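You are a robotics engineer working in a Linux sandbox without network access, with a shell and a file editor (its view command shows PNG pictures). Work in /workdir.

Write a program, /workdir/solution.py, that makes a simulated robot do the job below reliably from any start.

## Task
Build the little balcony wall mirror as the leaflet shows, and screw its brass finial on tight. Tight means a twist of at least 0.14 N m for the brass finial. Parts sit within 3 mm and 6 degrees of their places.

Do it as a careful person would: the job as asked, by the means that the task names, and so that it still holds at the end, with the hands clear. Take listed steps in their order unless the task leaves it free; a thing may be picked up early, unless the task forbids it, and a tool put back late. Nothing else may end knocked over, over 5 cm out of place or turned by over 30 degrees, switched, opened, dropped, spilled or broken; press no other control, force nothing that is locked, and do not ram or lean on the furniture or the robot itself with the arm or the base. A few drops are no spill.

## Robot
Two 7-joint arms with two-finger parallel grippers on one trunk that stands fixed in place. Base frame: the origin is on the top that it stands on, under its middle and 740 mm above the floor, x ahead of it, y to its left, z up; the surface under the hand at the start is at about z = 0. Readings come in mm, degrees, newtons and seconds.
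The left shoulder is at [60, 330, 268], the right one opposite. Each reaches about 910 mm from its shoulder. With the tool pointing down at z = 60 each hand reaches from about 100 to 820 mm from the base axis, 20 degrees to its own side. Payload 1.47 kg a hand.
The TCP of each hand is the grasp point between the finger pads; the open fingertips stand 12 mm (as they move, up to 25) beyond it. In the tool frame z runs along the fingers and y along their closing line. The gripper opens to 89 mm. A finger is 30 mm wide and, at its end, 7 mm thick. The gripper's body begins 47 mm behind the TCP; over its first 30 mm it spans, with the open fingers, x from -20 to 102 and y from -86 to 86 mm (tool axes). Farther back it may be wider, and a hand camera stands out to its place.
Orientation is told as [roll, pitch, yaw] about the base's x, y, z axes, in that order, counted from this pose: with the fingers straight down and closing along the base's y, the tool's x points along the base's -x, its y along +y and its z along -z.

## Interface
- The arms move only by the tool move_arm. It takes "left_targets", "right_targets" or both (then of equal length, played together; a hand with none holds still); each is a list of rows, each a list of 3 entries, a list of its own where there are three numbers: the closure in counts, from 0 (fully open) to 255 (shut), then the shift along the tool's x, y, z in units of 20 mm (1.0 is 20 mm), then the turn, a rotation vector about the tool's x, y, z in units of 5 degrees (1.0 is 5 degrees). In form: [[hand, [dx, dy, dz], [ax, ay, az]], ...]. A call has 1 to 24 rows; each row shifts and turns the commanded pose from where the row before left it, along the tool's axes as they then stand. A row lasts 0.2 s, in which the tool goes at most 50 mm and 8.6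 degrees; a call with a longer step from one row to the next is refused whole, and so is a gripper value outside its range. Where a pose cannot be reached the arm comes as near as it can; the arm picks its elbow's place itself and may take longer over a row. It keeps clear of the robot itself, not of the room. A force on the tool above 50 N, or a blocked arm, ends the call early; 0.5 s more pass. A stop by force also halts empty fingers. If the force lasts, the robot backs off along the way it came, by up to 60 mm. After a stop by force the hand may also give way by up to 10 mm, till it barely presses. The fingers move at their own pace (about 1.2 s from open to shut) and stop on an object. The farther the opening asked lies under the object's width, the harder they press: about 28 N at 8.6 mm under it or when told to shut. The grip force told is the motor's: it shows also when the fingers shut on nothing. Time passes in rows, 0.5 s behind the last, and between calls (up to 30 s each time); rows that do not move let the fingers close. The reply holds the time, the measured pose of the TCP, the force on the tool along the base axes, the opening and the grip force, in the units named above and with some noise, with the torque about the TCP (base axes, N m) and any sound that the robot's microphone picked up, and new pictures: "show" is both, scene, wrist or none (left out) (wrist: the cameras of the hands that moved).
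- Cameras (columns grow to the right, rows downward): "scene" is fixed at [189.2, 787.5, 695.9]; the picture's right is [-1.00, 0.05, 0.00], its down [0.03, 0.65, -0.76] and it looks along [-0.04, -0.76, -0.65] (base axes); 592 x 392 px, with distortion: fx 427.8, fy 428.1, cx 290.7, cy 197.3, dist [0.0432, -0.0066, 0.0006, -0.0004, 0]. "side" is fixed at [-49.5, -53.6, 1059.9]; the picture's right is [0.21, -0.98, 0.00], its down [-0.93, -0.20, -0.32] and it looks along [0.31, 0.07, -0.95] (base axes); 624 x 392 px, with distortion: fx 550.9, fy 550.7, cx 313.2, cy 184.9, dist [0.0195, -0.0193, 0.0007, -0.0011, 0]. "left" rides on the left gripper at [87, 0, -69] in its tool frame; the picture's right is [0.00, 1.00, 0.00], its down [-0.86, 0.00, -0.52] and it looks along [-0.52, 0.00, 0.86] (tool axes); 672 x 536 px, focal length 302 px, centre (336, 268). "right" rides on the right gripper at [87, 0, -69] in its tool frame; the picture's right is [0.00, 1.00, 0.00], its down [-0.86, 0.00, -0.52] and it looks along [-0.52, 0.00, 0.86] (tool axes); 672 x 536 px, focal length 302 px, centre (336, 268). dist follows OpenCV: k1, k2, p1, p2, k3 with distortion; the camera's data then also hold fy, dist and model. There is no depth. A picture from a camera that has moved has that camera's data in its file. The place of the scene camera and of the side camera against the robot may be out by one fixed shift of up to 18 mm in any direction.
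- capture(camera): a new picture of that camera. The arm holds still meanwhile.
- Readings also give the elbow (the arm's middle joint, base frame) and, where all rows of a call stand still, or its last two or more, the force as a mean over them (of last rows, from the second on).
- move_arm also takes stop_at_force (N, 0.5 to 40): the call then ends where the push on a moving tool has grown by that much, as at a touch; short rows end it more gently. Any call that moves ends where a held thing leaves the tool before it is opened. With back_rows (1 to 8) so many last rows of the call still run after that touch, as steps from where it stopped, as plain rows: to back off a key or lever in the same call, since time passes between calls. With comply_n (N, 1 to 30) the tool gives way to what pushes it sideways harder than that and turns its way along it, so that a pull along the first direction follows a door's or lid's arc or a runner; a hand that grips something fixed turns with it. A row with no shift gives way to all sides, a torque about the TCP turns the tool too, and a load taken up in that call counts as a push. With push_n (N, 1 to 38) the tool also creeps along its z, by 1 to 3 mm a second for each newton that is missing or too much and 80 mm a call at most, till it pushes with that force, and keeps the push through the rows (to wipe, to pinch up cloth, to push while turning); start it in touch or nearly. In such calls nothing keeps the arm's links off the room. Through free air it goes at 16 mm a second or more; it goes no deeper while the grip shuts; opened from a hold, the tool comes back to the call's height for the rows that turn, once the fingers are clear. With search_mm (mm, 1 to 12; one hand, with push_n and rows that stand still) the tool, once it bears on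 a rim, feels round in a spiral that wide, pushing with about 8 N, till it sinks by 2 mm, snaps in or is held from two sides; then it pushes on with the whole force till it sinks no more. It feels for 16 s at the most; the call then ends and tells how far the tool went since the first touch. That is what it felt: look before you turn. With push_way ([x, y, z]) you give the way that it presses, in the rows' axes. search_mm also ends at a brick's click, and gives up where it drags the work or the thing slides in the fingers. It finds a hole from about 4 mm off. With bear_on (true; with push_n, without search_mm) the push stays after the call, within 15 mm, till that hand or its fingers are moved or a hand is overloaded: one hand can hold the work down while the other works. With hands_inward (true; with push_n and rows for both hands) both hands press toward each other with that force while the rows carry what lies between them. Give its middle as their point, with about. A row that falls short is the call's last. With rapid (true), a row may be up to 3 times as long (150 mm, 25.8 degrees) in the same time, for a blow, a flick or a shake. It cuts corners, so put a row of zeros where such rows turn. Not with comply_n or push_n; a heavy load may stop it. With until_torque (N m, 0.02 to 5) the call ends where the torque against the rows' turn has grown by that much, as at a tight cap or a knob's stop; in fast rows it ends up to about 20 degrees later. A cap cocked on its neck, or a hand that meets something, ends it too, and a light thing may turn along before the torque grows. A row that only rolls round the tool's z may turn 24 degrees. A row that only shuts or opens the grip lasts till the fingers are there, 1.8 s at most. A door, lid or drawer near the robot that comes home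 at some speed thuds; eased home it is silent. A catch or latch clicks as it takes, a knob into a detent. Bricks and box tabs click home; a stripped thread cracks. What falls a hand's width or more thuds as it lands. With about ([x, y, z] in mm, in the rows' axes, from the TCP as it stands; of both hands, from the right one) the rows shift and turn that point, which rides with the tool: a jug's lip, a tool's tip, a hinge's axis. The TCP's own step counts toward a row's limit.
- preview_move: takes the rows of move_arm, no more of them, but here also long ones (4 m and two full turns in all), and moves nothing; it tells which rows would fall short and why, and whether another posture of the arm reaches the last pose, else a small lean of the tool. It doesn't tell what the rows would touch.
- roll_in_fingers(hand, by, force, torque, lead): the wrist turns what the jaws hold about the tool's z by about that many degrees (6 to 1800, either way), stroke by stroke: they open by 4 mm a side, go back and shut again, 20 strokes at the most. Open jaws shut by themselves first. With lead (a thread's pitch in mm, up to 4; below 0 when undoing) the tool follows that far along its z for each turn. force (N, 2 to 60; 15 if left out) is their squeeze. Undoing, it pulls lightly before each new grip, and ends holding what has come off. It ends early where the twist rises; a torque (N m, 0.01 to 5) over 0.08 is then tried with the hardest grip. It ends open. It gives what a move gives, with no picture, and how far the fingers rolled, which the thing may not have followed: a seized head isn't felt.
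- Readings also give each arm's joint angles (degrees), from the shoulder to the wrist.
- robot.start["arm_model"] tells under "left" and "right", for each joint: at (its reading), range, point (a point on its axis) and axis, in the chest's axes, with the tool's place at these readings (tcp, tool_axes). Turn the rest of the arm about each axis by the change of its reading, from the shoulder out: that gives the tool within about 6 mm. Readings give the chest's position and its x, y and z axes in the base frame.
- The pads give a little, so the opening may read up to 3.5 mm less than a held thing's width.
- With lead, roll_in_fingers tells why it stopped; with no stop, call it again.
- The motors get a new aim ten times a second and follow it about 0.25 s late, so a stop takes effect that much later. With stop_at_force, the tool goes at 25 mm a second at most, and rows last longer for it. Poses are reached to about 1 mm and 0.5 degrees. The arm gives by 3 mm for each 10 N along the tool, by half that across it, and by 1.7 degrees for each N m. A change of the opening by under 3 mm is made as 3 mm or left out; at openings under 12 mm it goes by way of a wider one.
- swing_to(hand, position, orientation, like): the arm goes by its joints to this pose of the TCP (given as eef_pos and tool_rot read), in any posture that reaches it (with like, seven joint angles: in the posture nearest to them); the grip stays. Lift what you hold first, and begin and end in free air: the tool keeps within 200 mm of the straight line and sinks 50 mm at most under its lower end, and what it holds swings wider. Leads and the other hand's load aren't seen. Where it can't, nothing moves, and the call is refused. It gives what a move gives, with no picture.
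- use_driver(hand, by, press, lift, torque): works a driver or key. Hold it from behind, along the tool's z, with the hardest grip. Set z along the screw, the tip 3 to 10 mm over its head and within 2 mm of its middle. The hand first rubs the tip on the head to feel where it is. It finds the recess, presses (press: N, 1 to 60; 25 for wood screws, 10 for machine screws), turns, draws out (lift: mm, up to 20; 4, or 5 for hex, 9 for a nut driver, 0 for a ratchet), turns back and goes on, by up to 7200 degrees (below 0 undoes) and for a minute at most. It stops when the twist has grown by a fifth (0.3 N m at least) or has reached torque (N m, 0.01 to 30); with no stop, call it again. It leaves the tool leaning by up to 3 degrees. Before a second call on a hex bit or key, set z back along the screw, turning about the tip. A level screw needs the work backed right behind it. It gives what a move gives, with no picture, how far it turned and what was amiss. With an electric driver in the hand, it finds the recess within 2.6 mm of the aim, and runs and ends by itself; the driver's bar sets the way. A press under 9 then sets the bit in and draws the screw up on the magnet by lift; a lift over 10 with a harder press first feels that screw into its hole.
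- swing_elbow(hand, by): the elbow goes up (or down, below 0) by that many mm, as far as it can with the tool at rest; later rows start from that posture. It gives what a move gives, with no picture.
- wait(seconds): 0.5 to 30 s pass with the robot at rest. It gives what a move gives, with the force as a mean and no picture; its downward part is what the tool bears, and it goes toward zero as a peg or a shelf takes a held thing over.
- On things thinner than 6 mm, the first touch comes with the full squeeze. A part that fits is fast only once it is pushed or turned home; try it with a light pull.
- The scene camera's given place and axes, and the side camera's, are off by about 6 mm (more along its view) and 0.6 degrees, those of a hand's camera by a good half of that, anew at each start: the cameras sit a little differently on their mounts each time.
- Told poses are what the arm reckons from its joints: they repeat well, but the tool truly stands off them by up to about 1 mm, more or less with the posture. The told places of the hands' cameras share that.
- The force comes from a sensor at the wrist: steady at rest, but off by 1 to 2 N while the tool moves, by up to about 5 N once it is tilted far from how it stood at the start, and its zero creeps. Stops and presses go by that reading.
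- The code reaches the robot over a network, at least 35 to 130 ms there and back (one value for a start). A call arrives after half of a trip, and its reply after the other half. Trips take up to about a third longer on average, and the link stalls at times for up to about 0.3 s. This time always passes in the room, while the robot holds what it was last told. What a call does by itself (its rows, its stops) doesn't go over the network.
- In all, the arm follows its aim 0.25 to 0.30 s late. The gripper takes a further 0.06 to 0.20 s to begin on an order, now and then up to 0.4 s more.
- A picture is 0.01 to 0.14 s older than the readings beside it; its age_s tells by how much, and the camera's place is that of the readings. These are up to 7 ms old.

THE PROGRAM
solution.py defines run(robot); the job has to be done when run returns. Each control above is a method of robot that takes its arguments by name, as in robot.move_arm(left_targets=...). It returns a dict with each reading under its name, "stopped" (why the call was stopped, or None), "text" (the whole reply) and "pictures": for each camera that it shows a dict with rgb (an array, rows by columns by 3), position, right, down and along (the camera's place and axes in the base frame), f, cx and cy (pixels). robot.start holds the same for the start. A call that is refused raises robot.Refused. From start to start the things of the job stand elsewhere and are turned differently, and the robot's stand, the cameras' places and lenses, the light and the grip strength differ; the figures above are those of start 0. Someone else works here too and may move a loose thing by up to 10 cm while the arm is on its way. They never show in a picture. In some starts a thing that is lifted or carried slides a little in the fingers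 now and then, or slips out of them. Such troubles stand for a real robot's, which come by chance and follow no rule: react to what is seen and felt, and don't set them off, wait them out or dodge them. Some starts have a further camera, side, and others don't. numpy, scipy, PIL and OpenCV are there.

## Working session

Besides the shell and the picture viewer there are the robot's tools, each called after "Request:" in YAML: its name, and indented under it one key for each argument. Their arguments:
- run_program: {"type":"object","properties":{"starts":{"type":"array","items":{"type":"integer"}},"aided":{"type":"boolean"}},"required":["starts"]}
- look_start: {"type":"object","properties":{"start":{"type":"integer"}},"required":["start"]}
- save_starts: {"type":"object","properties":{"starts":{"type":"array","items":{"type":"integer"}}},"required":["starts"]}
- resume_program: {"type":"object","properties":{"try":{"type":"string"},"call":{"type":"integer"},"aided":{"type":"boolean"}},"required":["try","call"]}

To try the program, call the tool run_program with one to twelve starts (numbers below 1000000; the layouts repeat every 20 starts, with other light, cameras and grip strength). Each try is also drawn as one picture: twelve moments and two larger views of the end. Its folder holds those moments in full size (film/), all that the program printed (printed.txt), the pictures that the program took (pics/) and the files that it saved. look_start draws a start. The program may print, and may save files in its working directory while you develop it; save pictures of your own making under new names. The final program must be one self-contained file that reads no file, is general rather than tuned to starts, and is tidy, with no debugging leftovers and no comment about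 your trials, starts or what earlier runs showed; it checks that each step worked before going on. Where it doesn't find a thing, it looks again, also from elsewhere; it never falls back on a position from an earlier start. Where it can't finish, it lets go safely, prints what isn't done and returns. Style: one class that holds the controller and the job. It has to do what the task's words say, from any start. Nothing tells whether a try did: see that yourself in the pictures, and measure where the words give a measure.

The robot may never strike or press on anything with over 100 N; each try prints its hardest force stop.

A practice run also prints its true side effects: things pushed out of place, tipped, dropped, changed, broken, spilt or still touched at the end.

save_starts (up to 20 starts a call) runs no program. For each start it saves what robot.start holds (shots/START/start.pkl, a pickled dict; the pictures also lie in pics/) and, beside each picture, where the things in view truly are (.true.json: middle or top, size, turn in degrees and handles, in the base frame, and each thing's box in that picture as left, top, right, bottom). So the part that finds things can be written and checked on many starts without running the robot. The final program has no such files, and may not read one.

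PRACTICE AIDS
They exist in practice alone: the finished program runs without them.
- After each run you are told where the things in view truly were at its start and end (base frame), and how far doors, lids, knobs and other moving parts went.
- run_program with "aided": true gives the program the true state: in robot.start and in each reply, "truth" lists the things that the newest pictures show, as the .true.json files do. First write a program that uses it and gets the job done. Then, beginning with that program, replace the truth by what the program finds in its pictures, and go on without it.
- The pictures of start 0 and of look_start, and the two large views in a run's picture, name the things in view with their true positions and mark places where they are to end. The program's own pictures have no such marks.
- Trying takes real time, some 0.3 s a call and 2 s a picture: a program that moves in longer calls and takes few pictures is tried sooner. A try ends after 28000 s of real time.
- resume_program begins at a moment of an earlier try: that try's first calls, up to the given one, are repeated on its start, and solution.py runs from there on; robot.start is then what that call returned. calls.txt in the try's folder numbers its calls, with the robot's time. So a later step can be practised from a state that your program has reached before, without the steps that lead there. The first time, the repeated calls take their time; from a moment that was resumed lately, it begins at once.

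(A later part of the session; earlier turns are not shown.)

```bash
cd /workdir; cat src/40_core.py src/50_look.py
```

```text
# ---------------------------------------------------------------- the job

ROOM = [solid(1500, 1500, (-100, 0)), solid((690, 900), 1500, (0, 900)), solid(1500, (-900, -730), (0, 900))]
UNSEEN = ROOM + [solid((120, 700), 900, (0, 180)), solid((470, 700), 900, (0, 270))]
TRUNK = [rod(50, (0, 75)), solid((-68, 78), 33, (75, 120)), solid((-60, 25), 25, (0, 900))]
COLUMN = [rod(64, (0, 25)), rod(52, (0, 200)), rod(72, (200, 345))]

# Each hand keeps this far from the other arm's shoulder; its TCP and its load keep farther off by so much.
BERTH = [rod(122, (205, 330)), rod(100, (170, 365))]
TCP_BERTH, LOAD_BERTH = 52, 28

# Shares of a contour that match the picture: enough to confirm a thing that is known to be there,
# to believe in a thing, and to stop looking for a better one.
GLIMPSED, TRUSTED, SURE = 0.3, 0.5, 0.7
FOUND = 1.05

# From how many pixels across a picture may overrule an earlier one.
CLOSE = {"canopy": 65, "long railing": 32, "short railing": 25, "pillar": 35, "dome": 32, "finial": 25}


class MirrorBuilder:
    """Moves both arms, keeps track of the things on the table and builds the mirror."""

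    def __init__(self, robot):
        self.robot = robot
        self.readings = dict(robot.start)
        self.arms = {hand: arm_chain(robot.start, hand) for hand in SIDES}
        self.mounts = {hand: None for hand in SIDES}
        self.closures = {hand: 0 for hand in SIDES}
        self.casts = {hand: [] for hand in SIDES}
        self.out_of_reach = {hand: [] for hand in SIDES}
        self.aim = None
        self.things = []
        self.memory = []
        self.upset = {"finial"}
        self.steps_done = 0
        self.twist = 0.0

    # ------------------------------------------------------------ readings and plain moves

    def call(self, control, **arguments):
        reply = getattr(self.robot, control)(**arguments)
        self.readings.update(reply)
        return reply

    def tool(self, hand):
        return frame(self.readings[hand + "_eef_pos"], *self.readings[hand + "_tool_rot"]) @ FINGERS_DOWN

    def angles(self, hand):
        return np.array(self.readings[hand + "_joint angles"], float)

    def gap(self, hand):
        return min(max(self.readings[hand + "_finger_gap"], 0.0), 89.0)

    def rows(self, hand, goal, step, turn=8.0):
        start = self.tool(hand)
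        length, angle = apart(start, goal)
        count = int(max(length / step, angle / turn) + 1)
        poses = [between(start, goal, i / count) for i in range(count + 1)]
        steps = [untwist(inverse(a) @ b) for a, b in zip(poses, poses[1:])]
        return [[self.closures[hand], (s[:3] / 20).tolist(), (s[3:] / 5).tolist()] for s in steps]

    def play(self, hand, rows, **options):
        """Tells whether all rows ran."""
        for first in range(0, len(rows), 24):
            reply = self.call("move_arm", **{hand + "_targets": rows[first:first + 24]}, **options)
            if "out of reach" in reply["text"]:
                raise self.dead_end(hand, "falls short")
            if reply["stopped"]:
                return False
        return True

    def move(self, hand, goal, step=25.0, **options):
        """Goes straight to the goal. After a push the arm's own aim may be off, so it gets a second go."""
        for _ in range(2):
            if self.play(hand, self.rows(hand, goal, step), **options) and apart(self.tool(hand), goal)[0] < 3:
                return
            if self.readings["stopped"]:
                break
        raise RuntimeError(f"the {hand} hand was stopped on its way: {self.readings['stopped']}")

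    def dead_end(self, hand, what):
        """The setback of not getting there; the pose that the hand was bound for is not tried again."""
        self.out_of_reach[hand].append((self.aim, 8))
        return RuntimeError(f"the {hand} hand {what}")

    def barred(self, hand, tool):
        return any(max(apart(tool, pose)) < radius for pose, radius in self.out_of_reach[hand])

    def roll(self, hand, angle, count, **options):
        """Turns the tool about its own z, in so many rows."""
        self.play(hand, [[self.closures[hand], [0, 0, 0], [0, 0, angle / count / 5]]] * count, **options)

    def set_gap(self, hand, gap):
        self.closures[hand] = int(np.clip(round(255 * (1 - gap / 88.9)), 0, 255))
        self.play(hand, [[self.closures[hand], [0, 0, 0], [0, 0, 0]]])

    # ------------------------------------------------------------ room to move

    def load(self, hand):
        return next((thing for thing in self.things if thing.carrier == hand), None)

    def robot_parts(self, hand):
        """The trunk and the other arm."""
        other = OTHER[hand]
        found = [(np.eye(4), TRUNK), (self.tool(other), sum(gripper_solids(self.gap(other)), []))]
        found += [(frame(arm.points[0] * (1, 1, 0)), COLUMN) for arm in self.arms.values()]
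        return found + limbs(self.arms[other], self.angles(other))

    def solids_of(self, things):
        return [(self.place_of(thing), SHAPES[thing.kind].solids) for thing in things]

    def berth(self, hand):
        return [(frame(self.arms[OTHER[hand]].points[0] * (1, 1, 0)), BERTH)]

    def keep_outs(self, hand):
        return self.berth(hand) + self.robot_parts(hand)

    def scenery(self, hand, without=None):
        return self.solids_of(thing for thing in self.things if thing is not without and thing.carrier != hand)

    def obstacles(self, hand, without=None):
        return [(frame((-25, 25, 0)), ROOM)] + self.scenery(hand, without) + self.keep_outs(hand)

    def place_of(self, thing):
        """A thing's pose is kept in the frame of its carrier: a hand, the sill or none."""
        if thing.carrier in SIDES:
            return self.tool(thing.carrier) @ thing.pose
        return self.sill.pose @ thing.pose if thing.carrier else thing.pose

    def loose(self, kind):
        return [thing for thing in self.things if thing.kind == kind and thing.carrier is None]

    @property
    def sill(self):
        return self.loose("sill")[0]

    def free(self, hand, tools, room, robot_room=3.0, walls=True):
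        """Whether the hand and its load have that room from the scenery, and from the robot, at all these poses."""
        points, margins = hand_cloud(round(self.gap(hand)))
        load = self.load(hand)
        held = carry(load.pose, SHAPES[load.kind].points) if load else np.zeros((0, 3))
        body = np.vstack([points, held]), np.pad(margins, (0, len(held)))
        tips = np.vstack([(0, 0, 0), held]), np.r_[TCP_BERTH, np.full(len(held), LOAD_BERTH)]
        scenery = self.scenery(hand) + walls * [(np.eye(4), ROOM if self.loose("leaflet") else UNSEEN)]
        demands = ((*tips, self.berth(hand), robot_room), (*body, scenery, room), (*body, self.keep_outs(hand), robot_room))
        return all(clearance(carry(tool, cloud), extra, obstacles, least + 1) > least
                   for first in (2, 0, 1, 3) for tool in tools[first::4] for cloud, extra, obstacles, least in demands)

    def gate(self, hand, pose, angles, height, ahead):
        """The pose raised to that height and moved ahead (below 0: toward the shoulder), if the line to it is free."""
        arm = self.arms[hand]
        way = 0 if ahead > 0 else bearing(pose[:3, 3] - arm.points[0])
        gate = shifted(pose, carry(frame(yaw=way), (ahead, 0, max(0, height - pose[2, 3]))))
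        joints = joints_for(arm, gate, angles)
        if joints is not None and joints_for(arm, pose, joints) is not None:
            if self.free(hand, line(pose, gate)[1:], 10 if ahead else -20, -3, walls=False):
                return Record(pose=gate, joints=joints)
        return None

    def route(self, hand, goal, lowest):
        """The lowest height at which the arm can swing over all that is in the way, and the swing's two ends."""
        start = self.tool(hand)
        leave = functools.lru_cache(None)(functools.partial(self.gate, hand, start, self.angles(hand)))
        arrive = functools.lru_cache(None)(functools.partial(self.gate, hand, goal, None))
        heights, aheads = range(max(lowest, int(min(start[2, 3], goal[2, 3]))), 600, 25), (0, 60, 130, -80, -180)
        for height, out, back in sorted(itertools.product(heights, aheads, aheads), key=lambda way: np.abs(way) @ (1, 3, 3)):
            first, last = leave(height, out), arrive(height, back)
            if first and last:
                way = np.linspace(first.joints, last.joints, int(np.abs(last.joints - first.joints).max() / 4) + 8)
                if self.free(hand, [arm_at(self.arms[hand], angles)[0] for angles in way], 20):
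                    return height, first, last
        raise self.dead_end(hand, "finds no free way")

    def travel(self, hand, aim, offset=(0, 0, 0)):
        """Goes to the aim, or that far off it: straight if that is near; else rises, swings across and comes down."""
        self.aim, goal = aim, shifted(aim, offset)
        length, angle = apart(self.tool(hand), goal)
        if length < 150 and angle < 35 and joints_for(self.arms[hand], goal, self.angles(hand)) is not None:
            if self.free(hand, line(self.tool(hand), goal), 10):
                return self.move(hand, goal)
        height = -50
        for _ in range(4):
            height, first, last = self.route(hand, goal, height + 50)
            if apart(self.tool(hand), first.pose)[0] > 2:
                self.move(hand, first.pose)
            if self.swing(hand, self.angles(hand), last.joints, last.pose):
                return self.move(hand, goal) if apart(last.pose, goal)[0] > 2 else None
        raise self.dead_end(hand, "is refused every way")

    def swing(self, hand, first, last, goal, splits=2):
        """Goes by the joints, and tells whether it got there.

        The robot would leave a wide arc for a way of its own, so that is gone in halves, as is a refused swing.
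        """
        middle = (first + last) / 2
        start, *arc, end = (arm_at(self.arms[hand], angles)[0] for angles in np.linspace(first, last, 9))
        chord = np.linspace(start[:3, 3], end[:3, 3], 50)
        if all(norm(chord - pose[:3, 3], axis=1).min() < 120 and pose[2, 3] > chord[:, 2].min() - 30 for pose in arc):
            turn = Rotation.from_matrix((goal @ FINGERS_DOWN)[:3, :3]).as_euler("xyz", degrees=True)
            try:
                if self.call("swing_to", hand=hand, position=goal[:3, 3].tolist(), orientation=turn.tolist(),
                             like=last.tolist())["stopped"]:
                    raise RuntimeError(f"the {hand} hand was stopped on its way: {self.readings['stopped']}")
                return True
            except self.robot.Refused:
                splits -= 1
        return (splits >= 0 and self.swing(hand, first, middle, arc[3], splits)
                and self.swing(hand, middle, last, goal, splits))

    def park(self, hand):
        goal = tool_pose((400, SIDES[hand] * 560, 480), 180)
        if apart(self.tool(hand), goal)[0] > 10:
            self.travel(hand, goal)

    # ------------------------------------------------------------ looking

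    def snap(self, hand):
        picture = self.call("capture", camera=hand)["pictures"][hand]
        if self.mounts[hand] is None:
            camera = pose_of(picture["position"], [picture[name] for name in ("right", "down", "along")])
            self.mounts[hand] = inverse(self.tool(hand)) @ camera
        if len(self.casts[hand]) < 7:
            self.casts[hand].append(colour_gains(picture["rgb"]))
        image = np.float32(picture["rgb"] * np.median(self.casts[hand], axis=0))
        return Record(image=cv2.GaussianBlur(image, (0, 0), 0.6), camera=self.tool(hand) @ self.mounts[hand],
                      focal=picture["f"], centre=np.array([picture["cx"], picture["cy"]]),
                      hand=hand, tool=self.tool(hand), gap=self.gap(hand))

    def shape_of(self, kind):
        """The sill is looked for together with what is built on it."""
        return with_riders(SHAPES[kind], [(part.pose, SHAPES[part.kind]) for part in self.things if part.carrier == kind])

    def blockers(self, view, without=()):
        """What may hide a thing in the picture."""
        things = [thing for thing in self.things if thing.trust > TRUSTED and thing.kind not in TRAYS
                  and not any(thing is other or thing.carrier == other.kind for other in without)]
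        return [(view.tool, gripper_solids(view.gap)[0])] + self.solids_of(things)

    def floor_at(self, point):
        trays = [thing for thing in self.things if thing.kind in TRAYS]
        inside = any(distance(carry(inverse(tray.pose), [(*point[:2], 2)]), SHAPES[tray.kind].solids[0])[0] < 0
                     for tray in trays)
        return 5.0 if inside else 0.0

    def settled(self, kind, pose):
        """The nearest pose in which the thing rests on the table or on a tray."""
        pose, posture = max(itertools.product([pose @ turn for turn in likenesses(kind)], POSTURES[kind]),
                            key=lambda pair: round(pair[0][2, :3] @ pair[1][2, :3], 5))
        rest = frame(yaw=bearing((pose @ inverse(posture))[:3, 0])) @ posture
        middle = carry(pose, SHAPES[kind].middle)
        floor = self.floor_at(middle) if kind in GRASPS else 0.0
        return shifted(rest, np.r_[(middle - carry(rest, SHAPES[kind].middle))[:2], floor])

    def refit(self, view, kind, pose, blockers):
        guess = self.settled(kind, pose)
        middle = frame(carry(guess, SHAPES[kind].middle))
        return fit(view, self.shape_of(kind), guess, middle, (4, 4, 1, 0.3, 0.3, 4), blockers)

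    def track(self, view, thing):
        """Fits a resting thing where it was last seen. Tells whether the picture shows it there."""
        model, blockers = SHAPES[thing.kind], self.blockers(view, [thing])
        result = self.refit(view, thing.kind, thing.pose, blockers)
        close = detail(view, thing.kind, thing.pose) > CLOSE.get(thing.kind, 0) and result.seen > 0.6
        if result.seen < (0.15 if thing.kind == "sill" else 0.5) or not (close or result.match > thing.trust - 0.2):
            return False
        if thing.kind in ("short railing", "canopy") and result.match > TRUSTED:
            middle = frame(carry(result.pose, model.middle))
            rival = self.refit(view, thing.kind, middle @ frame(yaw=180) @ inverse(middle) @ result.pose, blockers)
            thing.lead += (result.match - rival.match) * (detail(view, thing.kind, thing.pose) / 40) ** 2
            if thing.lead < 0:
                result, thing.lead = rival, -thing.lead
        if thing.kind in self.upset and thing.trust > TRUSTED and result.match > GLIMPSED and norm(result.change[:3]) < 2:
            result.match = max(result.match, TRUSTED + 0.01)
        thing.trust = result.match if close else max(thing.trust, result.match)
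        if result.match > TRUSTED:
            thing.pose, thing.close = result.pose, close
        return result.match > TRUSTED

    def spot(self, view, family):
        """All things of this family that the picture seems to show."""
        earlier = sum(FAMILIES[:FAMILIES.index(family)], ())
        known = [thing for thing in self.things if thing.trust > TRUSTED and thing.kind not in TRAYS
                 and (thing.carrier in SIDES or (thing.carrier or thing.kind) in earlier)]
        masks = [(view.tool, gripper_solids(view.gap)[0])] + self.solids_of(known)
        covered = silhouette(view, masks + (self.robot_parts(view.hand) if "pillar" in earlier else []))
        blockers, found = self.blockers(view, sum(map(self.loose, family), [])), []
        for kind in family:
            postures = POSTURES[kind] if kind in self.upset else POSTURES[kind][:1]
            for sighting in sightings(view, kind, self.shape_of(kind), postures, covered, blockers):
                result = self.refit(view, kind, sighting.pose, blockers)
                enough = 0.75 if kind in TRAYS else max(TRUSTED, FOUND - sighting.score)
                if result.seen > enough and result.match > enough and detail(view, kind, result.pose) > 14:
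                    found.append(Record(kind=kind, pose=result.pose, carrier=None, trust=result.match, lead=0.0,
                                        close=detail(view, kind, result.pose) > CLOSE.get(kind, 0)))
        return found

    def backing(self, thing):
        """How well earlier pictures bear out the posture of a thing that may lie in several ways."""
        if thing.kind not in self.upset or thing.trust < TRUSTED:
            return 0.0
        model, total = SHAPES[thing.kind], 0.0
        for view in self.memory:
            result = fit(view, model, thing.pose, frame(carry(thing.pose, model.middle)), (1, 1, 0.5, 0.3, 0.3, 2),
                         self.blockers(view, self.loose(thing.kind)), (3, 2, 2))
            total += result.match * result.seen * min(1, detail(view, thing.kind, thing.pose) / 40) ** 2
        return total

    def review(self, view, families=FAMILIES):
        """Brings the loose things up to date with the picture, and adds those that are missing."""
        for family in families:
            loose = sum(map(self.loose, family), [])
            wanted = {kind: 1 + (kind in PAIRS) - sum(thing.kind == kind for thing in self.things if thing.carrier)
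                      for kind in family}
            upset = [self.track(view, thing) and thing.close and thing.kind in self.upset for thing in loose]
            if len(loose) < sum(wanted.values()) or any(upset) or any(thing.trust < SURE for thing in loose):
                candidates = loose + self.spot(view, family)
                for thing in candidates:
                    thing.merit = thing.trust + self.backing(thing)
                rest = [thing for thing in self.things if thing.kind not in family or thing.carrier]
                self.things = rest + list(best_company(candidates, wanted))
        self.memory = [view] + [other for other in self.memory if max(apart(view.camera, other.camera)) > 10][:5]

    def can_look_from(self, hand, pose):
        return (not self.barred(hand, pose) and joints_for(self.arms[hand], pose) is not None
                and self.free(hand, [pose], 25, 15))

    def look_from(self, hand, pose, families=FAMILIES):
        self.park(OTHER[hand])
        self.travel(hand, pose)
        view = self.snap(hand)
        self.review(view, families)
        return view

    def inspect(self, hand, thing, reach=250):
        """Looks at the thing from near by, with whichever hand can. Yields a picture from each side in turn."""
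        for turn, lean, side in itertools.product((0, 45, -45, 90, -90, 180), (-25, 0, 25), (hand, OTHER[hand])):
            middle = carry(self.place_of(thing), SHAPES[thing.kind].middle)
            pose = viewpoint(middle, reach, 180 + turn, lean)
            view = Record(camera=pose @ self.mounts[side])
            others = [other for other in self.things if other is not thing and not other.carrier == thing.carrier == "sill"]
            if (not self.load(side) and self.can_look_from(side, pose)
                    and in_sight(view, middle[None] + 10 * UP, self.solids_of(others) + self.robot_parts(side), 3.0)[0]):
                self.park(OTHER[side])
                if self.reaches(side, pose):
                    yield self.look_from(side, pose)

    def locate(self, hand, kind):
        """The surest loose thing of this kind; while there is none, both hands go round their lookouts."""
        for side, number in [(side, n) for side in (hand, OTHER[hand]) for n in range(len(LOOKOUTS))] + [(None, 0)]:
            trusted = [thing for thing in self.loose(kind) if thing.trust > TRUSTED]
            if trusted:
                return max(trusted, key=lambda thing: thing.trust)
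            if number == 3:
                self.upset.add(kind)
            if side and not self.barred(side, lookout(side, number)):
                self.look_from(side, lookout(side, number))
        raise RuntimeError(f"the {kind} is nowhere to be seen")

    def survey(self, hand):
        """Finds how the hand's camera truly sits, from pictures of the sill taken all round, and what they show."""
        model, centre = self.shape_of("sill"), frame((0, 0, 50))
        views = [self.look_from(hand, lookout(hand, number), FAMILIES[:2])
                 for number in ((0, 1, 2) if hand == "right" else (1,))]
        self.locate(hand, "leaflet")
        self.locate(hand, "sill")
        way = bearing(self.sill.pose[:3, 3] - self.arms[hand].points[0])
        shots = []
        for turn, reach, lean in ((50, 330, 20), (115, 370, 0), (180, 310, 25), (245, 370, 0), (310, 330, 20)):
            pose = viewpoint(carry(self.sill.pose, centre[:3, 3]), reach, way - SIDES[hand] * turn, lean)
            if not self.can_look_from(hand, pose):
                continue
            view = self.look_from(hand, pose, FAMILIES[:2])
            views.append(view)
            result = fit(view, model, self.sill.pose, self.sill.pose @ centre, (8, 8, 8, 2, 2, 4),
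                         self.blockers(view, [self.sill]), (10, 6, 4, 3, 2, 2))
            if result.match > TRUSTED and result.seen > 0.5:
                shots.append((view.camera, inverse(view.camera) @ result.pose @ centre))
        rest = self.settled("sill", self.sill.pose) @ centre

        def misses(changes):
            back = inverse(rest @ twist(changes[6:]))
            errors = [untwist(back @ camera @ twist(changes[:6]) @ seen) / (0.5, 0.5, 1, 0.3, 0.3, 0.15)
                      for camera, seen in shots]
            return np.concatenate(errors + [changes / (3, 3, 3, 0.4, 0.4, 0.4, 99, 99, 0.3, 0.05, 0.05, 99)])

        answer = least_squares(misses, np.zeros(12))
        if len(shots) < 3 or np.abs(answer.fun).max() > 5:
            raise RuntimeError(f"the {hand} camera's pictures of the sill disagree")
        self.mounts[hand] = self.mounts[hand] @ twist(answer.x[:6])
        self.sill.pose = rest @ twist(answer.x[6:]) @ inverse(centre)
        for view in views:
            view.camera = view.camera @ twist(answer.x[:6])
            self.review(view)
```

```bash
cd /workdir; cat src/60_handle.py src/65_pick.py
```

```text
    # ------------------------------------------------------------ choosing where to take hold

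    def awkwardness(self, hand, tool, gaps, obstacles, least):
        """The cost of coming straight down to this pose; infinite where the least room or the reach is lacking."""
        arm, room = self.arms[hand], 10.0
        for gap, rise in [(gap, 0) for gap in gaps] + [(max(gaps), rise) for rise in (8, 18, 35, 70, 130)]:
            points, margins = hand_cloud(gap)
            room = clearance(carry(tool, points) + UP * rise, margins, obstacles, room)
            if room < least:
                return np.inf
        angles = descent(arm, tool, 110)
        if angles is None or self.barred(hand, tool):
            return np.inf
        cramp = max(0, 30 - np.abs(arm.limits.T - angles).min())
        stretch = max(0, norm((carry(tool, (0, 0, -300)) - arm.points[0])[:2]) - 500)
        return 20 / (max(room, 0) + 1) - 1.8 + cramp / 12 + stretch / 60

    def reaches(self, hand, tool, straight=False):
        """Asks the robot whether the hand gets there, in any posture or straight from where it is."""
        step = untwist(inverse(self.tool(hand)) @ tool)
        row = [self.closures[hand], (step[:3] / 20).tolist(), (step[3:] / 5).tolist()]
        text = self.call("preview_move", **{hand + "_targets": [row]})["text"]
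        return "every row is in reach" in text or (not straight and "another posture of the arm reaches" in text)

    def first_in_reach(self, hand, options):
        """The first option that the robot itself says it can reach, and also the pose on the way there."""
        for option in options:
            if not self.barred(hand, option.tool) and self.reaches(hand, option.tool) and self.reaches(hand, option.via):
                return option
            self.out_of_reach[hand].append((option.tool, 4))
        return None

    def ranked(self, hand, options, gaps, obstacles, least, most=24):
        """Of the options, each with a tool pose and a cost, those that have room, the cheapest first."""
        rated = []
        for option in sorted(options, key=lambda option: option.cost):
            if len(rated) == most or sum(other.cost < option.cost + 1.5 for other in rated) > 3:
                break
            option.cost += self.awkwardness(hand, option.tool, gaps, obstacles, least)
            if option.cost < np.inf:
                rated.append(option)
        return sorted(rated, key=lambda option: option.cost)

    def seatings(self, hand, step, thing, hold, width, most=3, least=1.5):
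        """The ways to bring a part that lies so in the hand to its seat; best is to face the sill's front."""
        above = carry(shifted(self.sill.pose @ step.seat, UP * (step.entry + 70)), SHAPES[step.kind].points)
        if clearance(above, LOAD_BERTH, self.berth(hand)) < least + 3:
            return []
        options, (points, margins) = [], hand_cloud(width)
        for turn in likenesses(step.kind):
            tool = self.sill.pose @ step.seat @ turn @ inverse(hold)
            facing = np.cos(np.radians(heading_of(tool) - bearing(self.sill.pose[:3, 1])))
            blind = step.kind in PAIRS + RAILINGS and facing < -0.5
            tipped = tool @ wedge(step.kind, hold)[0]
            if step.kind in WEDGES and clearance(carry(tipped, points), margins, self.keep_outs(hand), 5) < least:
                continue
            if step.kind != "finial" or can_screw(self.arms[hand], tool):
                options.append(Record(tool=tool, via=tipped, seat=step.seat @ turn, cost=1 - facing + 3 * blind))
        return self.ranked(hand, options, (width, width + 10), self.obstacles(hand, thing), least, most)

    def free_spots(self, hand, thing):
        """The places on the table that are most open and easiest to reach, each with a cost."""
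        spots = np.array(list(itertools.product(range(160, 561, 20), range(-560, 561, 20), [0])), float)
        obstacles = self.scenery(hand, thing) + [(np.eye(4), TRUNK)]
        low, high = (np.min([distance(carry(inverse(pose), spots + UP * z), box)
                             for pose, solids in obstacles for box in solids], axis=0).clip(0, 140) for z in (8, 110))
        stretch = np.abs(norm((spots - self.arms[hand].points[0])[:, :2], axis=1) - 380)
        haul = norm(spots - self.place_of(thing)[:3, 3], axis=1) + np.abs(spots[:, 1])
        costs = (280 - low - high) / 40 + stretch / 50 + haul / 300 + 99 * ((low < 55) | (high < 75))
        chosen = []
        for i in np.argsort(costs):
            if len(chosen) < 5 and costs[i] < 99 and all(norm(spots[i] - spot) > 70 for _, spot in chosen):
                chosen.append((costs[i], spots[i]))
        return chosen

    def landings(self, hand, thing, spots, hold, width, most=1):
        """The ways to put down a part that lies so in the hand: upright if it can stand, else lying."""
        model, options = SHAPES[thing.kind], []
        upright = np.degrees(np.arctan2(hold[0, 2], -hold[2, 2]))
        for lean in {np.clip(upright, -STEEPEST, STEEPEST), upright - np.copysign(90, upright), 0.0}:
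            tool = tool_pose((0, 0, 0), 0, lean)
            tilt = tilt_of(tool @ hold)
            stands = tilt < STANDS[thing.kind]
            foot = np.r_[carry(tool @ hold, model.middle)[:2], carry(tool @ hold, model.points)[:, 2].min()]
            tool = shifted(tool, -foot)
            clear = carry(tool, hand_cloud(width + 10)[0])[:, 2].min() > 0.5
            if clear and abs(lean) <= STEEPEST and (stands or abs(tilt - 90) < 3):
                options += [Record(tool=frame(spot, yaw=heading) @ tool, via=frame(spot + UP * 80, yaw=heading) @ tool,
                                   cost=cost + (tilt / 15 if stands else 10))
                            for cost, spot in spots for heading in range(0, 360, 30)]
        return self.ranked(hand, options, (width, width + 10), self.obstacles(hand, thing), 0.5, most)

    def plan_grasp(self, hand, thing, grasps, sequel):
        """The cheapest grasp, counting the cheapest of the ways on from there that the sequel lists."""
        self.park(OTHER[hand])
        plans, obstacles, own = [], self.obstacles(hand, thing), self.solids_of([thing])
        for choice in sorted(grasps, key=lambda choice: choice.cost) + [None]:
            while plans and (choice is None or plans[0].cost < choice.cost + 4):
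                plan = plans.pop(0)
                if self.first_in_reach(hand, plan.sequels) and self.first_in_reach(hand, [plan]):
                    return plan
            if choice is None:
                return None
            gap = choice.width + 16
            tools = [thing.pose @ turn @ choice.tool for turn in likenesses(thing.kind)]
            options = [Record(tool=tool, grasp=choice, cost=choice.cost + tilt_of(tool @ FINGERS_DOWN) / 30)
                       for tool in tools if abs(tool[2, 1]) < 0.1 and tool[2, 2] < -0.4]
            if options and clearance(carry(options[0].tool, hand_cloud(gap)[0]), 0.0, own) > 3:
                options = self.ranked(hand, options, (choice.width, gap), obstacles, 0.7)
                sequels = sequel(inverse(choice.tool), choice.width) if options else []
                plans += [Record(hand=hand, tool=option.tool, via=shifted(option.tool, UP * 110), grasp=choice,
                                 sequels=sequels, cost=option.cost + sequels[0].cost) for option in options if sequels]
                plans.sort(key=lambda plan: plan.cost)

    def choose(self, step, thing):
        """The plan for taking the thing, and whether its grasp serves to seat it. The nearer hand is asked first."""
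        for direct in (True, False):
            plans = []
            for hand in sorted(SIDES, key=lambda hand: -SIDES[hand] * thing.pose[1, 3]):
                if not any(plan.cost < (8 if direct else 16) for plan in plans):
                    sequel = (functools.partial(self.seatings, hand, step, thing) if direct else
                              functools.partial(self.landings, hand, thing, self.free_spots(hand, thing)))
                    plan = self.plan_grasp(hand, thing, (GRASPS if direct else SPARE_GRASPS)[step.kind], sequel)
                    plans += [plan] if plan else []
            if plans:
                return min(plans, key=lambda plan: plan.cost), direct
        raise RuntimeError(f"there is no way to take the {step.kind}")

    # ------------------------------------------------------------ picking up

    def find_again(self, hand, kind, plan):
        """Looks once more; gives the thing and the tool's pose for it, or None if the plan no longer holds."""
        view = self.snap(hand)
        self.review(view)
        options = [(thing, thing.pose @ turn @ plan.grasp.tool) for thing in self.loose(kind)
                   if self.track(view, thing) for turn in likenesses(kind)]
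        for thing, tool in sorted(options, key=lambda option: sum(apart(option[1], plan.tool)))[:1]:
            gaps = (plan.grasp.width, plan.grasp.width + 16)
            cost = self.awkwardness(hand, tool, gaps, self.obstacles(hand, thing), 0.0)
            if max(apart(tool, plan.tool)) < 10 and cost < np.inf:
                if not self.reaches(hand, tool, True):
                    raise self.dead_end(hand, f"cannot come down to the {kind}")
                return thing, tool
        return None

    def pick(self, hand, kind, plan, tries):
        """Comes down in stages, looking at each, and lifts the thing if it is where planned."""
        self.park(OTHER[hand])
        self.set_gap(hand, plan.grasp.width + 16)
        self.travel(hand, plan.tool, UP * 110)
        found = self.find_again(hand, kind, plan)
        if found:
            thing, plan.tool = found
            top = carry(thing.pose, SHAPES[kind].points)[:, 2].max()
            lowest = carry(plan.tool, hand_cloud(plan.grasp.width + 16)[0])[:, 2].min()
            self.move(hand, shifted(plan.tool, UP * (top - lowest + 12)))
            found = self.find_again(hand, kind, plan)
        if found:
            found[0].tries = tries
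            self.grip(hand, *found, plan.grasp.width)

    def grip(self, hand, thing, tool, width):
        self.move(hand, shifted(tool, UP * (self.tool(hand)[2, 3] - tool[2, 3] - 4)))
        self.move(hand, tool, 4.0, stop_at_force=6)
        self.set_gap(hand, 0)
        if not width - 4 < self.gap(hand) < width + 2:
            self.set_gap(hand, width + 16)
            raise RuntimeError(f"the fingers missed the {thing.kind}")
        thing.carrier, thing.width = hand, width
        thing.pose = thing.taken = inverse(self.tool(hand)) @ thing.pose
        self.move(hand, shifted(tool, UP * 15), 4.0)
        self.move(hand, shifted(tool, UP * 60))
        self.check_hold(self.snap(hand))

    def check_hold(self, view):
        """Finds how the part lies between the fingers: as it was taken, unless it has plainly slid or swung."""
        thing = self.load(view.hand)
        if view.gap < thing.width - 4:
            raise RuntimeError(f"the {thing.kind} has slipped out")
        pads = frame((0, 0, fingertip(view.gap) - 8))
        blockers = [(view.tool, gripper_solids(view.gap + 7)[0])] + self.blockers(view, [thing])[1:]

        def attempt(slide, swing, spread=(0.8, 0.7, 4, 0.4, 5, 0.4)):
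            guess = view.tool @ pads @ frame((0, 0, slide), pitch=swing) @ inverse(pads) @ thing.taken
            return fit(view, SHAPES[thing.kind], guess, view.tool @ pads, spread, blockers)

        kept, slid = attempt(0, 0, (0.4, 0.7, 0.3, 0.4, 0.5, 0.4)), attempt(0, 0)
        if kept.seen < 0.4:
            return
        if max(kept.match, slid.match) < 0.6:
            others = [attempt(slide, swing) for slide in (0, 8) for swing in range(-90, 91, 10)]
            slid = max([slid] + others, key=lambda result: result.match * min(result.seen / 0.6, 1) - 0.1 * (result is not slid))
        if max(kept.match, slid.match) < GLIMPSED:
            raise RuntimeError(f"the {thing.kind} lies in the fingers in no known way")
        if slid.match > kept.match + 0.1:
            kept, thing.taken = slid, inverse(view.tool) @ slid.pose
        thing.pose = inverse(view.tool) @ kept.pose

    def fetch(self, step):
        """Takes the step's part and tells in which hand. With one hold it gets two tries at its seat, or none."""
        for _ in range(10):
            for hand in filter(self.load, SIDES):
                self.load(hand).tries -= 1
                if self.load(hand).tries >= 0:
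                    return hand
                self.set_aside(hand)
            thing = self.locate(step.hand, step.kind)
            if step.kind in self.upset and not thing.close:
                next(self.inspect(step.hand, thing), None)
                thing = self.locate(step.hand, step.kind)
            plan, direct = self.choose(step, thing)
            self.pick(plan.hand, step.kind, plan, 2 if direct else 0)
        raise RuntimeError(f"the {step.kind} is not where it seems to be")
```

```bash
cd /workdir; cat src/70_place.py src/80_job.py; cat dev/prac.py; cat mk.sh; cat dev/lg.sh; ls runs/030_start1 runs/031_start7; ls -la runs | tail -5
```

```text
    # ------------------------------------------------------------ putting down

    def press_down(self, hand, goal, force=4):
        """Sinks gently to the goal. Tells how far above it the hand has stopped."""
        self.play(hand, self.rows(hand, goal, 1.5, 1.0), stop_at_force=force)
        return self.tool(hand)[2, 3] - goal[2, 3]

    def feel_in(self, hand, goal, slack):
        """Sinks to within the slack of the goal; wherever the part meets a rim, it is lifted and tried beside."""
        thing, best, hops = self.load(hand), np.inf, iter(())
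        while True:
            short = self.press_down(hand, goal)
            if short < slack:
                return short
            if short < best - 1.5:
                best, middle, hops = short, goal, iter(HOPS)
            hop = next(hops, None)
            if hop is None or self.gap(hand) < thing.width - 4:
                raise RuntimeError(f"the {thing.kind} does not go into its seat")
            goal = shifted(middle, carry(frame(yaw=heading_of(middle)), hop))
            self.move(hand, shifted(self.tool(hand), 2 * UP))
            self.move(hand, shifted(goal, (best + 2) * UP))

    def withdraw(self, hand, width):
        self.set_gap(hand, width + 10)
        self.move(hand, shifted(self.tool(hand), UP * 25), 8.0)
        self.move(hand, shifted(self.tool(hand), UP * 60))

    def set_aside(self, hand):
        """Puts the held part down on a free spot of the table."""
        thing = self.load(hand)
        with contextlib.suppress(RuntimeError):
            self.check_hold(self.snap(hand))
        options = self.landings(hand, thing, self.free_spots(hand, thing), thing.pose, thing.width, 20)
        plan = self.first_in_reach(hand, options)
        if plan is None:
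            thing.tries = 1
            raise RuntimeError(f"there is no room to put the {thing.kind} down")
        self.travel(hand, plan.tool, UP * 80)
        if (not self.play(hand, self.rows(hand, shifted(plan.tool, UP * 15), 25), stop_at_force=6)
                or self.press_down(hand, shifted(plan.tool, -5 * UP)) > 15):
            raise self.dead_end(hand, f"meets something where it would put the {thing.kind} down")
        thing.carrier, thing.pose = None, self.settled(thing.kind, self.place_of(thing))
        self.withdraw(hand, thing.width)
        self.review(self.snap(hand))

    def line_up(self, hand, step):
        """Brings the part over its seat. Gives the seat, turned as the part is."""
        thing = self.load(hand)
        for _ in range(5):
            self.locate(hand, "sill")
            plan = self.first_in_reach(hand, self.seatings(hand, step, thing, thing.pose, thing.width, 24, -1.5))
            if plan is None:
                raise RuntimeError(f"the {hand} hand finds no way to the seat of the {step.kind}")
            offsets = [carry(frame(yaw=heading_of(plan.tool)), (ahead, 0, step.entry + 70)) for ahead in (80, 40, 0)]
            self.travel(hand, plan.tool, next(
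                (offset for offset in offsets if step.kind == "canopy"
                 and self.free(hand, [shifted(plan.tool, offset)], 20, 15)), offsets[-1]))
            for rise in (8, 5):
                view = self.snap(hand)
                self.check_hold(view)
                in_view = visible_contour(view, self.shape_of("sill"), self.sill.pose, self.blockers(view, [self.sill]))[1]
                if not self.track(view, self.sill) and (rise == 8 or in_view > 0.3):
                    self.sill.trust = 0.0
                    self.review(view, [("sill",)])
                    break
                goal = self.sill.pose @ plan.seat @ inverse(thing.pose)
                if max(apart(goal, plan.tool)) > 10:
                    break
                if not self.reaches(hand, goal @ wedge(step.kind, thing.pose)[0], True):
                    raise self.dead_end(hand, f"cannot come down to the seat of the {step.kind}")
                self.move(hand, shifted(goal, UP * (step.entry + rise)), 5.0, stop_at_force=6)
            else:
                return plan.seat
        raise RuntimeError("the sill is not where it seems to be")

    def wedge_in(self, hand, step, goal):
        """Dips a railing's corner into the slot, slides it to the slot's end and levels it. Gives the goal from there."""
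        hold, back = self.load(hand).pose, WEDGES[step.kind][1]
        tilt, end = wedge(step.kind, hold)
        along = end * (goal @ hold)[:3, 0]
        dipped = shifted(goal @ tilt, 3.5 * UP - back * along)
        self.move(hand, shifted(dipped, UP * (step.entry + 1.5)))
        self.feel_in(hand, dipped, 1.5)
        for slide in (back + 0.6, 1.2, 1.2, 1.2):
            self.play(hand, self.rows(hand, shifted(self.tool(hand), slide * along), 1.5), stop_at_force=2.5)
            dipped = self.tool(hand)
            goal = shifted(goal, (1, 1, 0) * (dipped @ inverse(tilt) - goal)[:3, 3])
            if self.press_down(hand, shifted(goal, 2.5 * UP), 6) < 1.0 and not self.readings["stopped"]:
                return goal
            self.move(hand, dipped)
        raise RuntimeError(f"the {step.kind} does not go into its slot")

    def insert(self, hand, step):
        """Lowers the held part into its seat and lets go of it once it is seen to be there."""
        seat, thing = self.line_up(hand, step), self.load(hand)
        goal = self.sill.pose @ seat @ inverse(thing.pose)
        if step.kind in WEDGES:
            goal = self.wedge_in(hand, step, goal)
        if self.feel_in(hand, shifted(goal, -5 * UP), 7.5) < 0.7:
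            raise RuntimeError(f"the {step.kind} meets no seat")
        self.check_hold(self.snap(hand))
        miss = untwist(inverse(self.sill.pose @ seat) @ self.place_of(thing))
        if abs(miss[2]) > 3 or norm(miss[3:5]) > 4:
            raise RuntimeError(f"the {step.kind} has slid in the fingers instead of going in")
        thing.carrier, thing.pose = "sill", seat
        self.withdraw(hand, thing.width)

    def shows_seated(self, view, thing):
        self.track(view, self.sill)
        seat = self.place_of(thing)
        middle = frame(carry(seat, SHAPES[thing.kind].middle))
        result = fit(view, SHAPES[thing.kind], seat, middle, (1, 1, 2, 1, 1, 1), self.blockers(view, [thing]))
        return result.seen > 0.4 and result.match > 0.4 and norm(result.change[:3]) < 3 and norm(result.change[3:6]) < 5

    def check_seat(self, hand, thing):
        """Makes sure of the part from where the hand is, or else from other sides."""
        views = itertools.chain([self.snap(hand)], itertools.islice(self.inspect(hand, thing), 3))
        if not any(self.shows_seated(view, thing) for view in views):
            self.lose(thing)
            raise RuntimeError(f"the {thing.kind} is not in its seat")

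    # ------------------------------------------------------------ the finial

    def start_thread(self, hand, step):
        """Feels the height of the stud's top with the finial's rim, then lowers the finial's hole onto it.

        Gives the height from which it has yet to be screwed down.
        """
        seat, thing = self.line_up(hand, step), self.load(hand)
        goal = self.sill.pose @ seat @ inverse(thing.pose)
        beside = goal @ frame((0, 4, 0))
        self.move(hand, shifted(beside, UP * (step.entry + 4)))
        rim = self.press_down(hand, beside)
        if abs(rim - step.entry) > 3:
            raise RuntimeError("the finial does not meet the stud")
        for pose in (beside, goal):
            self.move(hand, shifted(pose, UP * (rim + 2)))
        sunk = rim - self.feel_in(hand, goal, rim - 1.5)
        thing.carrier, thing.pose = "sill", seat
        return step.entry - sunk

    def tighten(self, hand):
        """One stroke, in which the mirror is pressed onto the table so that it stays. Gives the twist reached."""
        zero, torques, turned = self.readings[hand + "_torque"][2], [0.0, 0.0], 0
        self.set_gap(hand, 0)
        while turned < 200:
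            best = max(np.convolve(torques, (0.5, 0.5), "valid"))
            if best >= TIGHT + 0.05 or (best >= TIGHT + 0.03 and torques[-1] < best - 0.04):
                break
            angle = 3 if torques[-1] > 0.05 else 10
            self.roll(hand, angle, 2, push_n=6 + 15 * best)
            torques.append(self.readings[hand + "_torque"][2] - zero)
            turned += angle
        return best

    def fasten(self, hand, height):
        """Spins the finial down from that height to just above the dome, then tightens it stroke by stroke."""
        start = heading_of(self.tool(hand))
        self.closures[hand] = round(255 * (1 - 30 / 88.9))
        self.call("roll_in_fingers", hand=hand, by=np.clip(360 * (height - 0.8) / PITCH, 360, 1800), lead=PITCH, torque=0.05)
        for _ in range(7):
            level = self.tool(hand)[2, 3]
            self.set_gap(hand, 30)
            self.move(hand, shifted(self.tool(hand), 8 * UP))
            self.roll(hand, 45 - (start - heading_of(self.tool(hand)) + 45) % 360, 15)
            self.move(hand, shifted(self.tool(hand), (level - self.tool(hand)[2, 3]) * UP), 4.0)
            self.twist = self.tighten(hand)
            if self.twist >= TIGHT + 0.03:
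                return self.withdraw(hand, 24)
        raise RuntimeError("the finial does not get tight")

    # ------------------------------------------------------------ the whole job

    def add(self, step):
        """Does one of the leaflet's steps, or after a setback what remains of it."""
        built = [thing for thing in self.things if thing.carrier == "sill"]
        if len(built) > self.steps_done:
            hand, thing = step.hand, min(built, key=lambda thing: apart(thing.pose, step.seat)[0])
        else:
            hand = self.fetch(step)
            thing = self.load(hand)
            if step.kind == "finial":
                self.fasten(hand, self.start_thread(hand, step))
            else:
                self.insert(hand, step)
        self.check_seat(hand, thing)
        if step.kind == "finial" and self.twist < TIGHT:
            raise RuntimeError("the finial is not tight")
        self.steps_done += 1

    def lose(self, thing):
        """Forgets where the thing is, and that it was upright."""
        self.things = [other for other in self.things if other is not thing]
        self.upset.add(thing.kind)

    def recover(self):
        """After a setback the hands rise clear; what they should not hold they let go first."""
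        for hand in SIDES:
            thing = self.load(hand)
            if thing and self.gap(hand) < thing.width - 4:
                self.lose(thing)
            if not self.load(hand) and self.closures[hand] == 255:
                self.set_gap(hand, self.gap(hand) + 12)
            rise = min(80, 300 - self.tool(hand)[2, 3])
            if rise > 0:
                self.call("move_arm", **{hand + "_targets": self.rows(hand, shifted(self.tool(hand), UP * rise), 5)},
                          stop_at_force=10)

    def persist(self, action, *arguments, tries=8):
        """Tries the action till it works, and tells whether it did."""
        for _ in range(tries):
            try:
                action(*arguments)
                return True
            except (RuntimeError, self.robot.Refused) as setback:
                print(f"Setback: {setback}.")
                self.recover()
        return False

    def build(self):
        if all(self.persist(self.survey, hand, tries=3) for hand in ("right", "left")):
            all(self.persist(self.add, step) for step in STEPS)
        for hand in SIDES:
            if self.load(hand):
                self.persist(self.set_aside, hand, tries=3)
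            self.persist(self.park, hand, tries=3)
        if self.steps_done < len(STEPS):
            print("Not done:", ", ".join(step.kind for step in STEPS[self.steps_done:]))
        else:
            print("The mirror is built and its finial is tight.")




# ---- practice wrapper (logging only)
import pickle,time,traceback
np.set_printoptions(precision=1,suppress=True,linewidth=200)
KIND={'mirror wall sill':'sill','short railing':'short railing','long railing':'long railing','turned pillar':'pillar','red canopy':'canopy','white dome':'dome','brass finial':'finial','balcony mirror leaflet':'leaflet','canopy tray':'canopy tray','railing tray':'railing tray'}
LOG=open('log.txt','w')
def log(*a): print(*a,file=LOG,flush=True)
def brief(p): return '%s y%.1f t%.1f'%(p[:3,3].round(1),bearing(p[:3,0]) if tilt_of(p)<45 or abs(p[2,0])<0.5 else bearing(p[:3,2]),tilt_of(p))
_fit=fit; FITS=[]
def fit(view,model,guess,pivot,spread,*a,**k):
    r=_fit(view,model,guess,pivot,spread,*a,**k); FITS.append(r); del FITS[:-60]; return r
class P(MirrorBuilder):
    n=0; views=None
    def call(self,control,**a):
        try: r=super().call(control,**a)
        except self.robot.Refused as e: log('   REFUSED',control,str(e)[:200]); raise
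        self.n+=1
        h=a.get('hand') or ('left' if 'left_targets' in a else 'right')
        if control=='preview_move': 'every row' in r['text'] or 'another posture' in r['text'] or log('   #%d preview'%self.n,h,r['text'].split('row 1:')[-1][:80])
        elif control!='capture' and ('short' in r['text'] or (r['stopped'] and 'as much as was asked' not in r['stopped']) or set(a)-{'left_targets','right_targets','hand','position','orientation','like','stop_at_force','push_n'} or 'sound' in r['text'].lower() or 'hear' in r['text'].lower()):
            log('   #%d t%.0f'%(self.n,r['time']),control,{k:v for k,v in a.items() if 'targets' not in k and k not in('hand','position','orientation','like')},'->',np.array(r[h+'_eef_pos']),'F',np.array(r[h+'_force']),'gap',r[h+'_finger_gap'],'|',r['stopped'],'|',' '.join(l for l in r['text'].split('\n') if not l.startswith(('left_','right_','time','chest','left joints','right joints','stopped')))[:260])
        return r
    def snap(self,hand):
        v=super().snap(hand); v.n=self.n
        self.views=self.views or {}
        self.views[self.n]=dict(camera=v.camera,focal=v.focal,centre=v.centre,tool=v.tool,gap=v.gap,hand=hand,gains=np.median(self.casts[hand],axis=0),truth=self.readings.get('truth'),readings={k:x for k,x in self.readings.items() if k.startswith(('left_','right_'))},before=[(t.kind,self.place_of(t),t.carrier,t.trust) for t in self.things])
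        self.last=self.n
        return v
    def note(self,view):
        self.views[view.n]['after']=[(t.kind,self.place_of(t),t.carrier,t.trust) for t in self.things]; self.views[view.n]['camera']=view.camera
    def review(self,view,*a,**k):
        t0=time.process_time(); super().review(view,*a,**k); self.note(view)
        if not (a or k): log('#%d review %s %.1fs:'%(view.n,view.hand,time.process_time()-t0),' '.join('%s%s:%.2f%s'%(t.kind[:3],t.kind.split()[-1][0],t.trust,self.err(t,view)) for t in sorted(self.things,key=lambda t:list(SHAPES).index(t.kind)) if not t.carrier))
    def err(self,t,view):
        tr=[x for x in self.views[view.n]['truth'] or [] if KIND.get(x['name'])==t.kind]
        if not tr or t.kind=='leaflet': return ''
        m=SHAPES[t.kind]; pts=surface(m.solids,400.); c=carry(self.place_of(t),(pts.min(0)+pts.max(0))/2)
        x=min(tr,key=lambda x:norm(c-x['centre'])); e=norm(c-x['centre']); dy=wrapped(bearing(self.place_of(t)[:3,0])-x['yaw']) if m.period else 0
        if m.period==180: dy=wrapped(2*dy)/2
        dt=tilt_of(self.place_of(t))-x.get('tilt',0)
        return '(e%.0f,%.0f,%.0f)'%(e,dy,dt) if e>2.5 or abs(dy)>2.5 or abs(dt)>5 else ''
    def survey(self,hand):
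        super().survey(hand); log('calibrated',hand,untwist(self.mounts[hand]).round(1).tolist(),'sill',brief(self.sill.pose))
    def stash(self,name):
        pickle.dump({k:getattr(self,k) for k in ('things','mounts','casts','closures','upset','out_of_reach','arms','n','steps_done','twist')},open('state_%s.pkl'%name,'wb')); log('STASH',name,'call',self.n)
    def restore(self,run,name):
        self.__dict__.update(pickle.load(open('/workdir/runs/%s/state_%s.pkl'%(run,name),'rb'))); self.call('wait',seconds=0.5)
    def save(self):
        pickle.dump(self.views,open('views.pkl','wb'))
    def plan_grasp(self,hand,thing,*a):
        t0=time.process_time(); n=self.n; p=super().plan_grasp(hand,thing,*a)
        log('plan',hand,a[1].func.__name__[:4],thing.kind,brief(thing.pose),'%.1fs %d previews'%(time.process_time()-t0,self.n-n),p and ('cost %.1f tool %s hd %.0f lean %.0f local %s'%(p.cost,p.tool[:3,3],bearing(p.tool[:3,1])-90,np.degrees(np.arcsin(p.tool[2,0])),p.grasp.tool[:3,3])))
        return p
    def check_hold(self,view):
        t=self.load(view.hand)
        old=t.pose; del FITS[:]
        try: super().check_hold(view)
        finally:
            self.note(view)
            log('#%d hold'%view.n,t.kind,' '.join('m%.2f s%.2f'%(r.match,r.seen) for r in FITS[:2]),'wide%.2f'%max(r.match for r in FITS[2:]) if FITS[2:] else '',untwist(t.pose@inverse(old)).round(1).tolist(),'gap',view.gap)
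    def shows_seated(self,view,thing):
        r=super().shows_seated(view,thing); self.note(view); f=FITS[-1]
        log('#%d SEAT'%view.n,thing.kind,r,'m%.2f s%.2f'%(f.match,f.seen),f.change.round(1).tolist()); return r
    def add(self,step):
        i=[j for j,x in enumerate(STEPS) if x is step][0]
        if i not in self.stashed: self.stash(i); self.stashed=self.stashed+(i,)
        log('==== STEP',i,step.kind,'t%.0f'%self.readings['time']); super().add(step)
    stashed=()
    def recover(self):
        log('SETBACK #%d'%self.n,traceback.format_exc().strip().split('\n')[-1],'|',' '.join(f.name for f in traceback.extract_tb(__import__('sys').exc_info()[2])[1:])); super().recover()
    def tighten(self,hand):
        r=super().tighten(hand); log('TORQUE %.2f'%r,'z',self.tool(hand)[2,3].round(1),'grip',self.readings[hand+'_gripper_force'],' '.join(self.rolls)); self.rolls=(); return r
    def track(self,view,thing):
        old=thing.pose; r=super().track(view,thing)
        if thing.kind=='sill' and self.load(view.hand): log('#%d sill'%view.n,r,'%.2f'%thing.trust,untwist(inverse(old)@thing.pose).round(2).tolist(),'z%.2f'%thing.pose[2,3])
        return r
    def roll(self,hand,*a,**k):
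        super().roll(hand,*a,**k); r=self.readings; self.rolls=self.rolls+('%.0f:%.2f'%(a[0],r[hand+'_torque'][2]),)
    rolls=()
    def press_down(self,hand,goal,*a,**k):
        r=super().press_down(hand,goal,*a,**k); log('PRESS',self.load(hand).kind,'short %.1f'%r,'at',self.tool(hand)[:3,3].round(2).tolist(),'F',self.readings[hand+'_force'],'T',self.readings[hand+'_torque'],'#%d'%self.n); return r
#!/bin/sh
cd /workdir && cat src/*.py dev/prac.py dev/$1.py > solution.py && python3 -c "exec(open('solution.py').read().replace(\"open('log.txt','w')\",'None'))" && wc -l solution.py
#!/bin/sh
# lg.sh run [from-pattern] [lines]
sed -n "/${2:-==== STEP}/,\$p" /workdir/runs/$1/log.txt | grep -v " review \|^    [ ~^]*[~^]$\|^  File\|^    [a-z]" | sed 's/ T \[[^]]*\]//' | cut -c1-${W:-170} | head -${3:-60}
runs/030_start1:
calls.txt
film
film.png
log.txt
pics
printed.txt
solution.py

runs/031_start7:
calls.txt
film
film.png
log.txt
printed.txt
solution.py
drwxr-xr-x  4 agent agent 4096 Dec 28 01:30 029_start6
drwxr-xr-x  4 agent agent 4096 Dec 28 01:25 029_start8
drwxr-xr-x  4 agent agent 4096 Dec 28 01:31 029_start9
drwxr-xr-x  4 agent agent 4096 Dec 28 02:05 030_start1
drwxr-xr-x  3 agent agent 4096 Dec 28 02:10 031_start7
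```

```bash
cd /workdir; for r in 030_start1 031_start7; do echo == $r; tail -5 runs/$r/solution.py; cat runs/$r/printed.txt | cut -c1-200 | tail -12; tail -5 runs/$r/log.txt | cut -c1-200; done; cat dev/run_a.py; ./mk.sh run_a; df -h /workdir | tail -1
```

```text
== 030_start1
    def press_down(self,hand,goal,*a,**k):
        r=super().press_down(hand,goal,*a,**k); log('PRESS',self.load(hand).kind,'short %.1f'%r,'at',self.tool(hand)[:3,3].round(2).tolist(),'F',self.readings[hand+'_force'],'T',self.readings[hand+'_torque'],'#%d'%self.n); return r
def run(robot):
    r=robot.capture(camera='scene')
    print([(x['name'],np.round(x['centre']).tolist(),round(x['yaw'])) for x in r['truth'] if 'sill' in x['name'] or 'red' in x['name']], r['left_eef_pos'], r['left_joint angles'])
Traceback (most recent call last):
  File "solution.py", line 1723, in run
    print([(x['name'],np.round(x['centre']).tolist(),round(x['yaw'])) for x in r['truth'] if 'sill' in x['name'] or 'red' in x['name']], r['left_eef_pos'], r['left_joint angles'])
                                                                                                                                         ~^^^^^^^^^^^^^^^^
KeyError: 'left_eef_pos'
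== 031_start7
    b.play(h,b.rows(h,shifted(b.tool(h),-UP*5),8.)); show('down5')
    b.set_gap(h,0); show('shut')
    for i in range(3): b.roll(h,2,2,push_n=6); show('push')
    b.call('move_arm',right_targets=[[170,[0,0,0],[0,0,0]]]*4); b.closures[h]=170; show('open4')
    b.play(h,b.rows(h,shifted(b.tool(h),UP*5),8.)); show('up5')
start 724.3 190.8 116.0 [-1.6, -3.2, 7.5] 0.09 19.6 None
open 725.7 190.7 116.0 [0.4, 0.1, -0.1] 0.01 29.6 None
roll 726.7 187.2 126.1 [0.3, -0.7, 2.2] 0.02 30.0 None
roll 727.7 187.4 146.2 [1.8, 0.8, 2.2] 0.0 30.0 None
up5 728.5 191.0 146.1 [0.3, 0.3, -0.4] 0.01 29.6 None
down5 729.3 187.6 146.1 [0.3, -0.2, 1.7] 0.01 30.0 None
shut 731.0 190.5 146.3 [1.5, 0.5, 6.9] 0.04 20.8 None
push 732.0 190.5 144.7 [1.8, 0.4, 5.0] 0.17 20.8 None
push 733.0 190.5 142.6 [1.7, 0.1, 4.8] 0.18 20.8 None
push 734.0 190.5 140.4 [0.9, -0.5, 6.9] 0.17 20.8 None
open4 736.2 190.5 140.4 [0.4, -0.1, -0.3] 0.01 29.6 None
up5 737.0 191.3 140.4 [0.1, 0.0, 0.0] 0.01 29.6 None
ROLL -10 Tz 0.02 gap 30.0 z 187.2 j7 110.7 grip 0.3
ROLL -20 Tz 0.0 gap 30.0 z 187.4 j7 90.5 grip 1.2
ROLL 2 Tz 0.17 gap 20.8 z 190.5 j7 92.5 grip 28.5
ROLL 2 Tz 0.18 gap 20.8 z 190.5 j7 94.4 grip 28.0
ROLL 2 Tz 0.17 gap 20.8 z 190.5 j7 96.9 grip 27.6
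def run(robot):
    b=P(robot)
    try: b.build()
    except Exception: log(traceback.format_exc()); print('CRASH',traceback.format_exc()[-200:])
    b.save()
1772 solution.py
/dev/vda        252G  3.1G   79G   4% /
```

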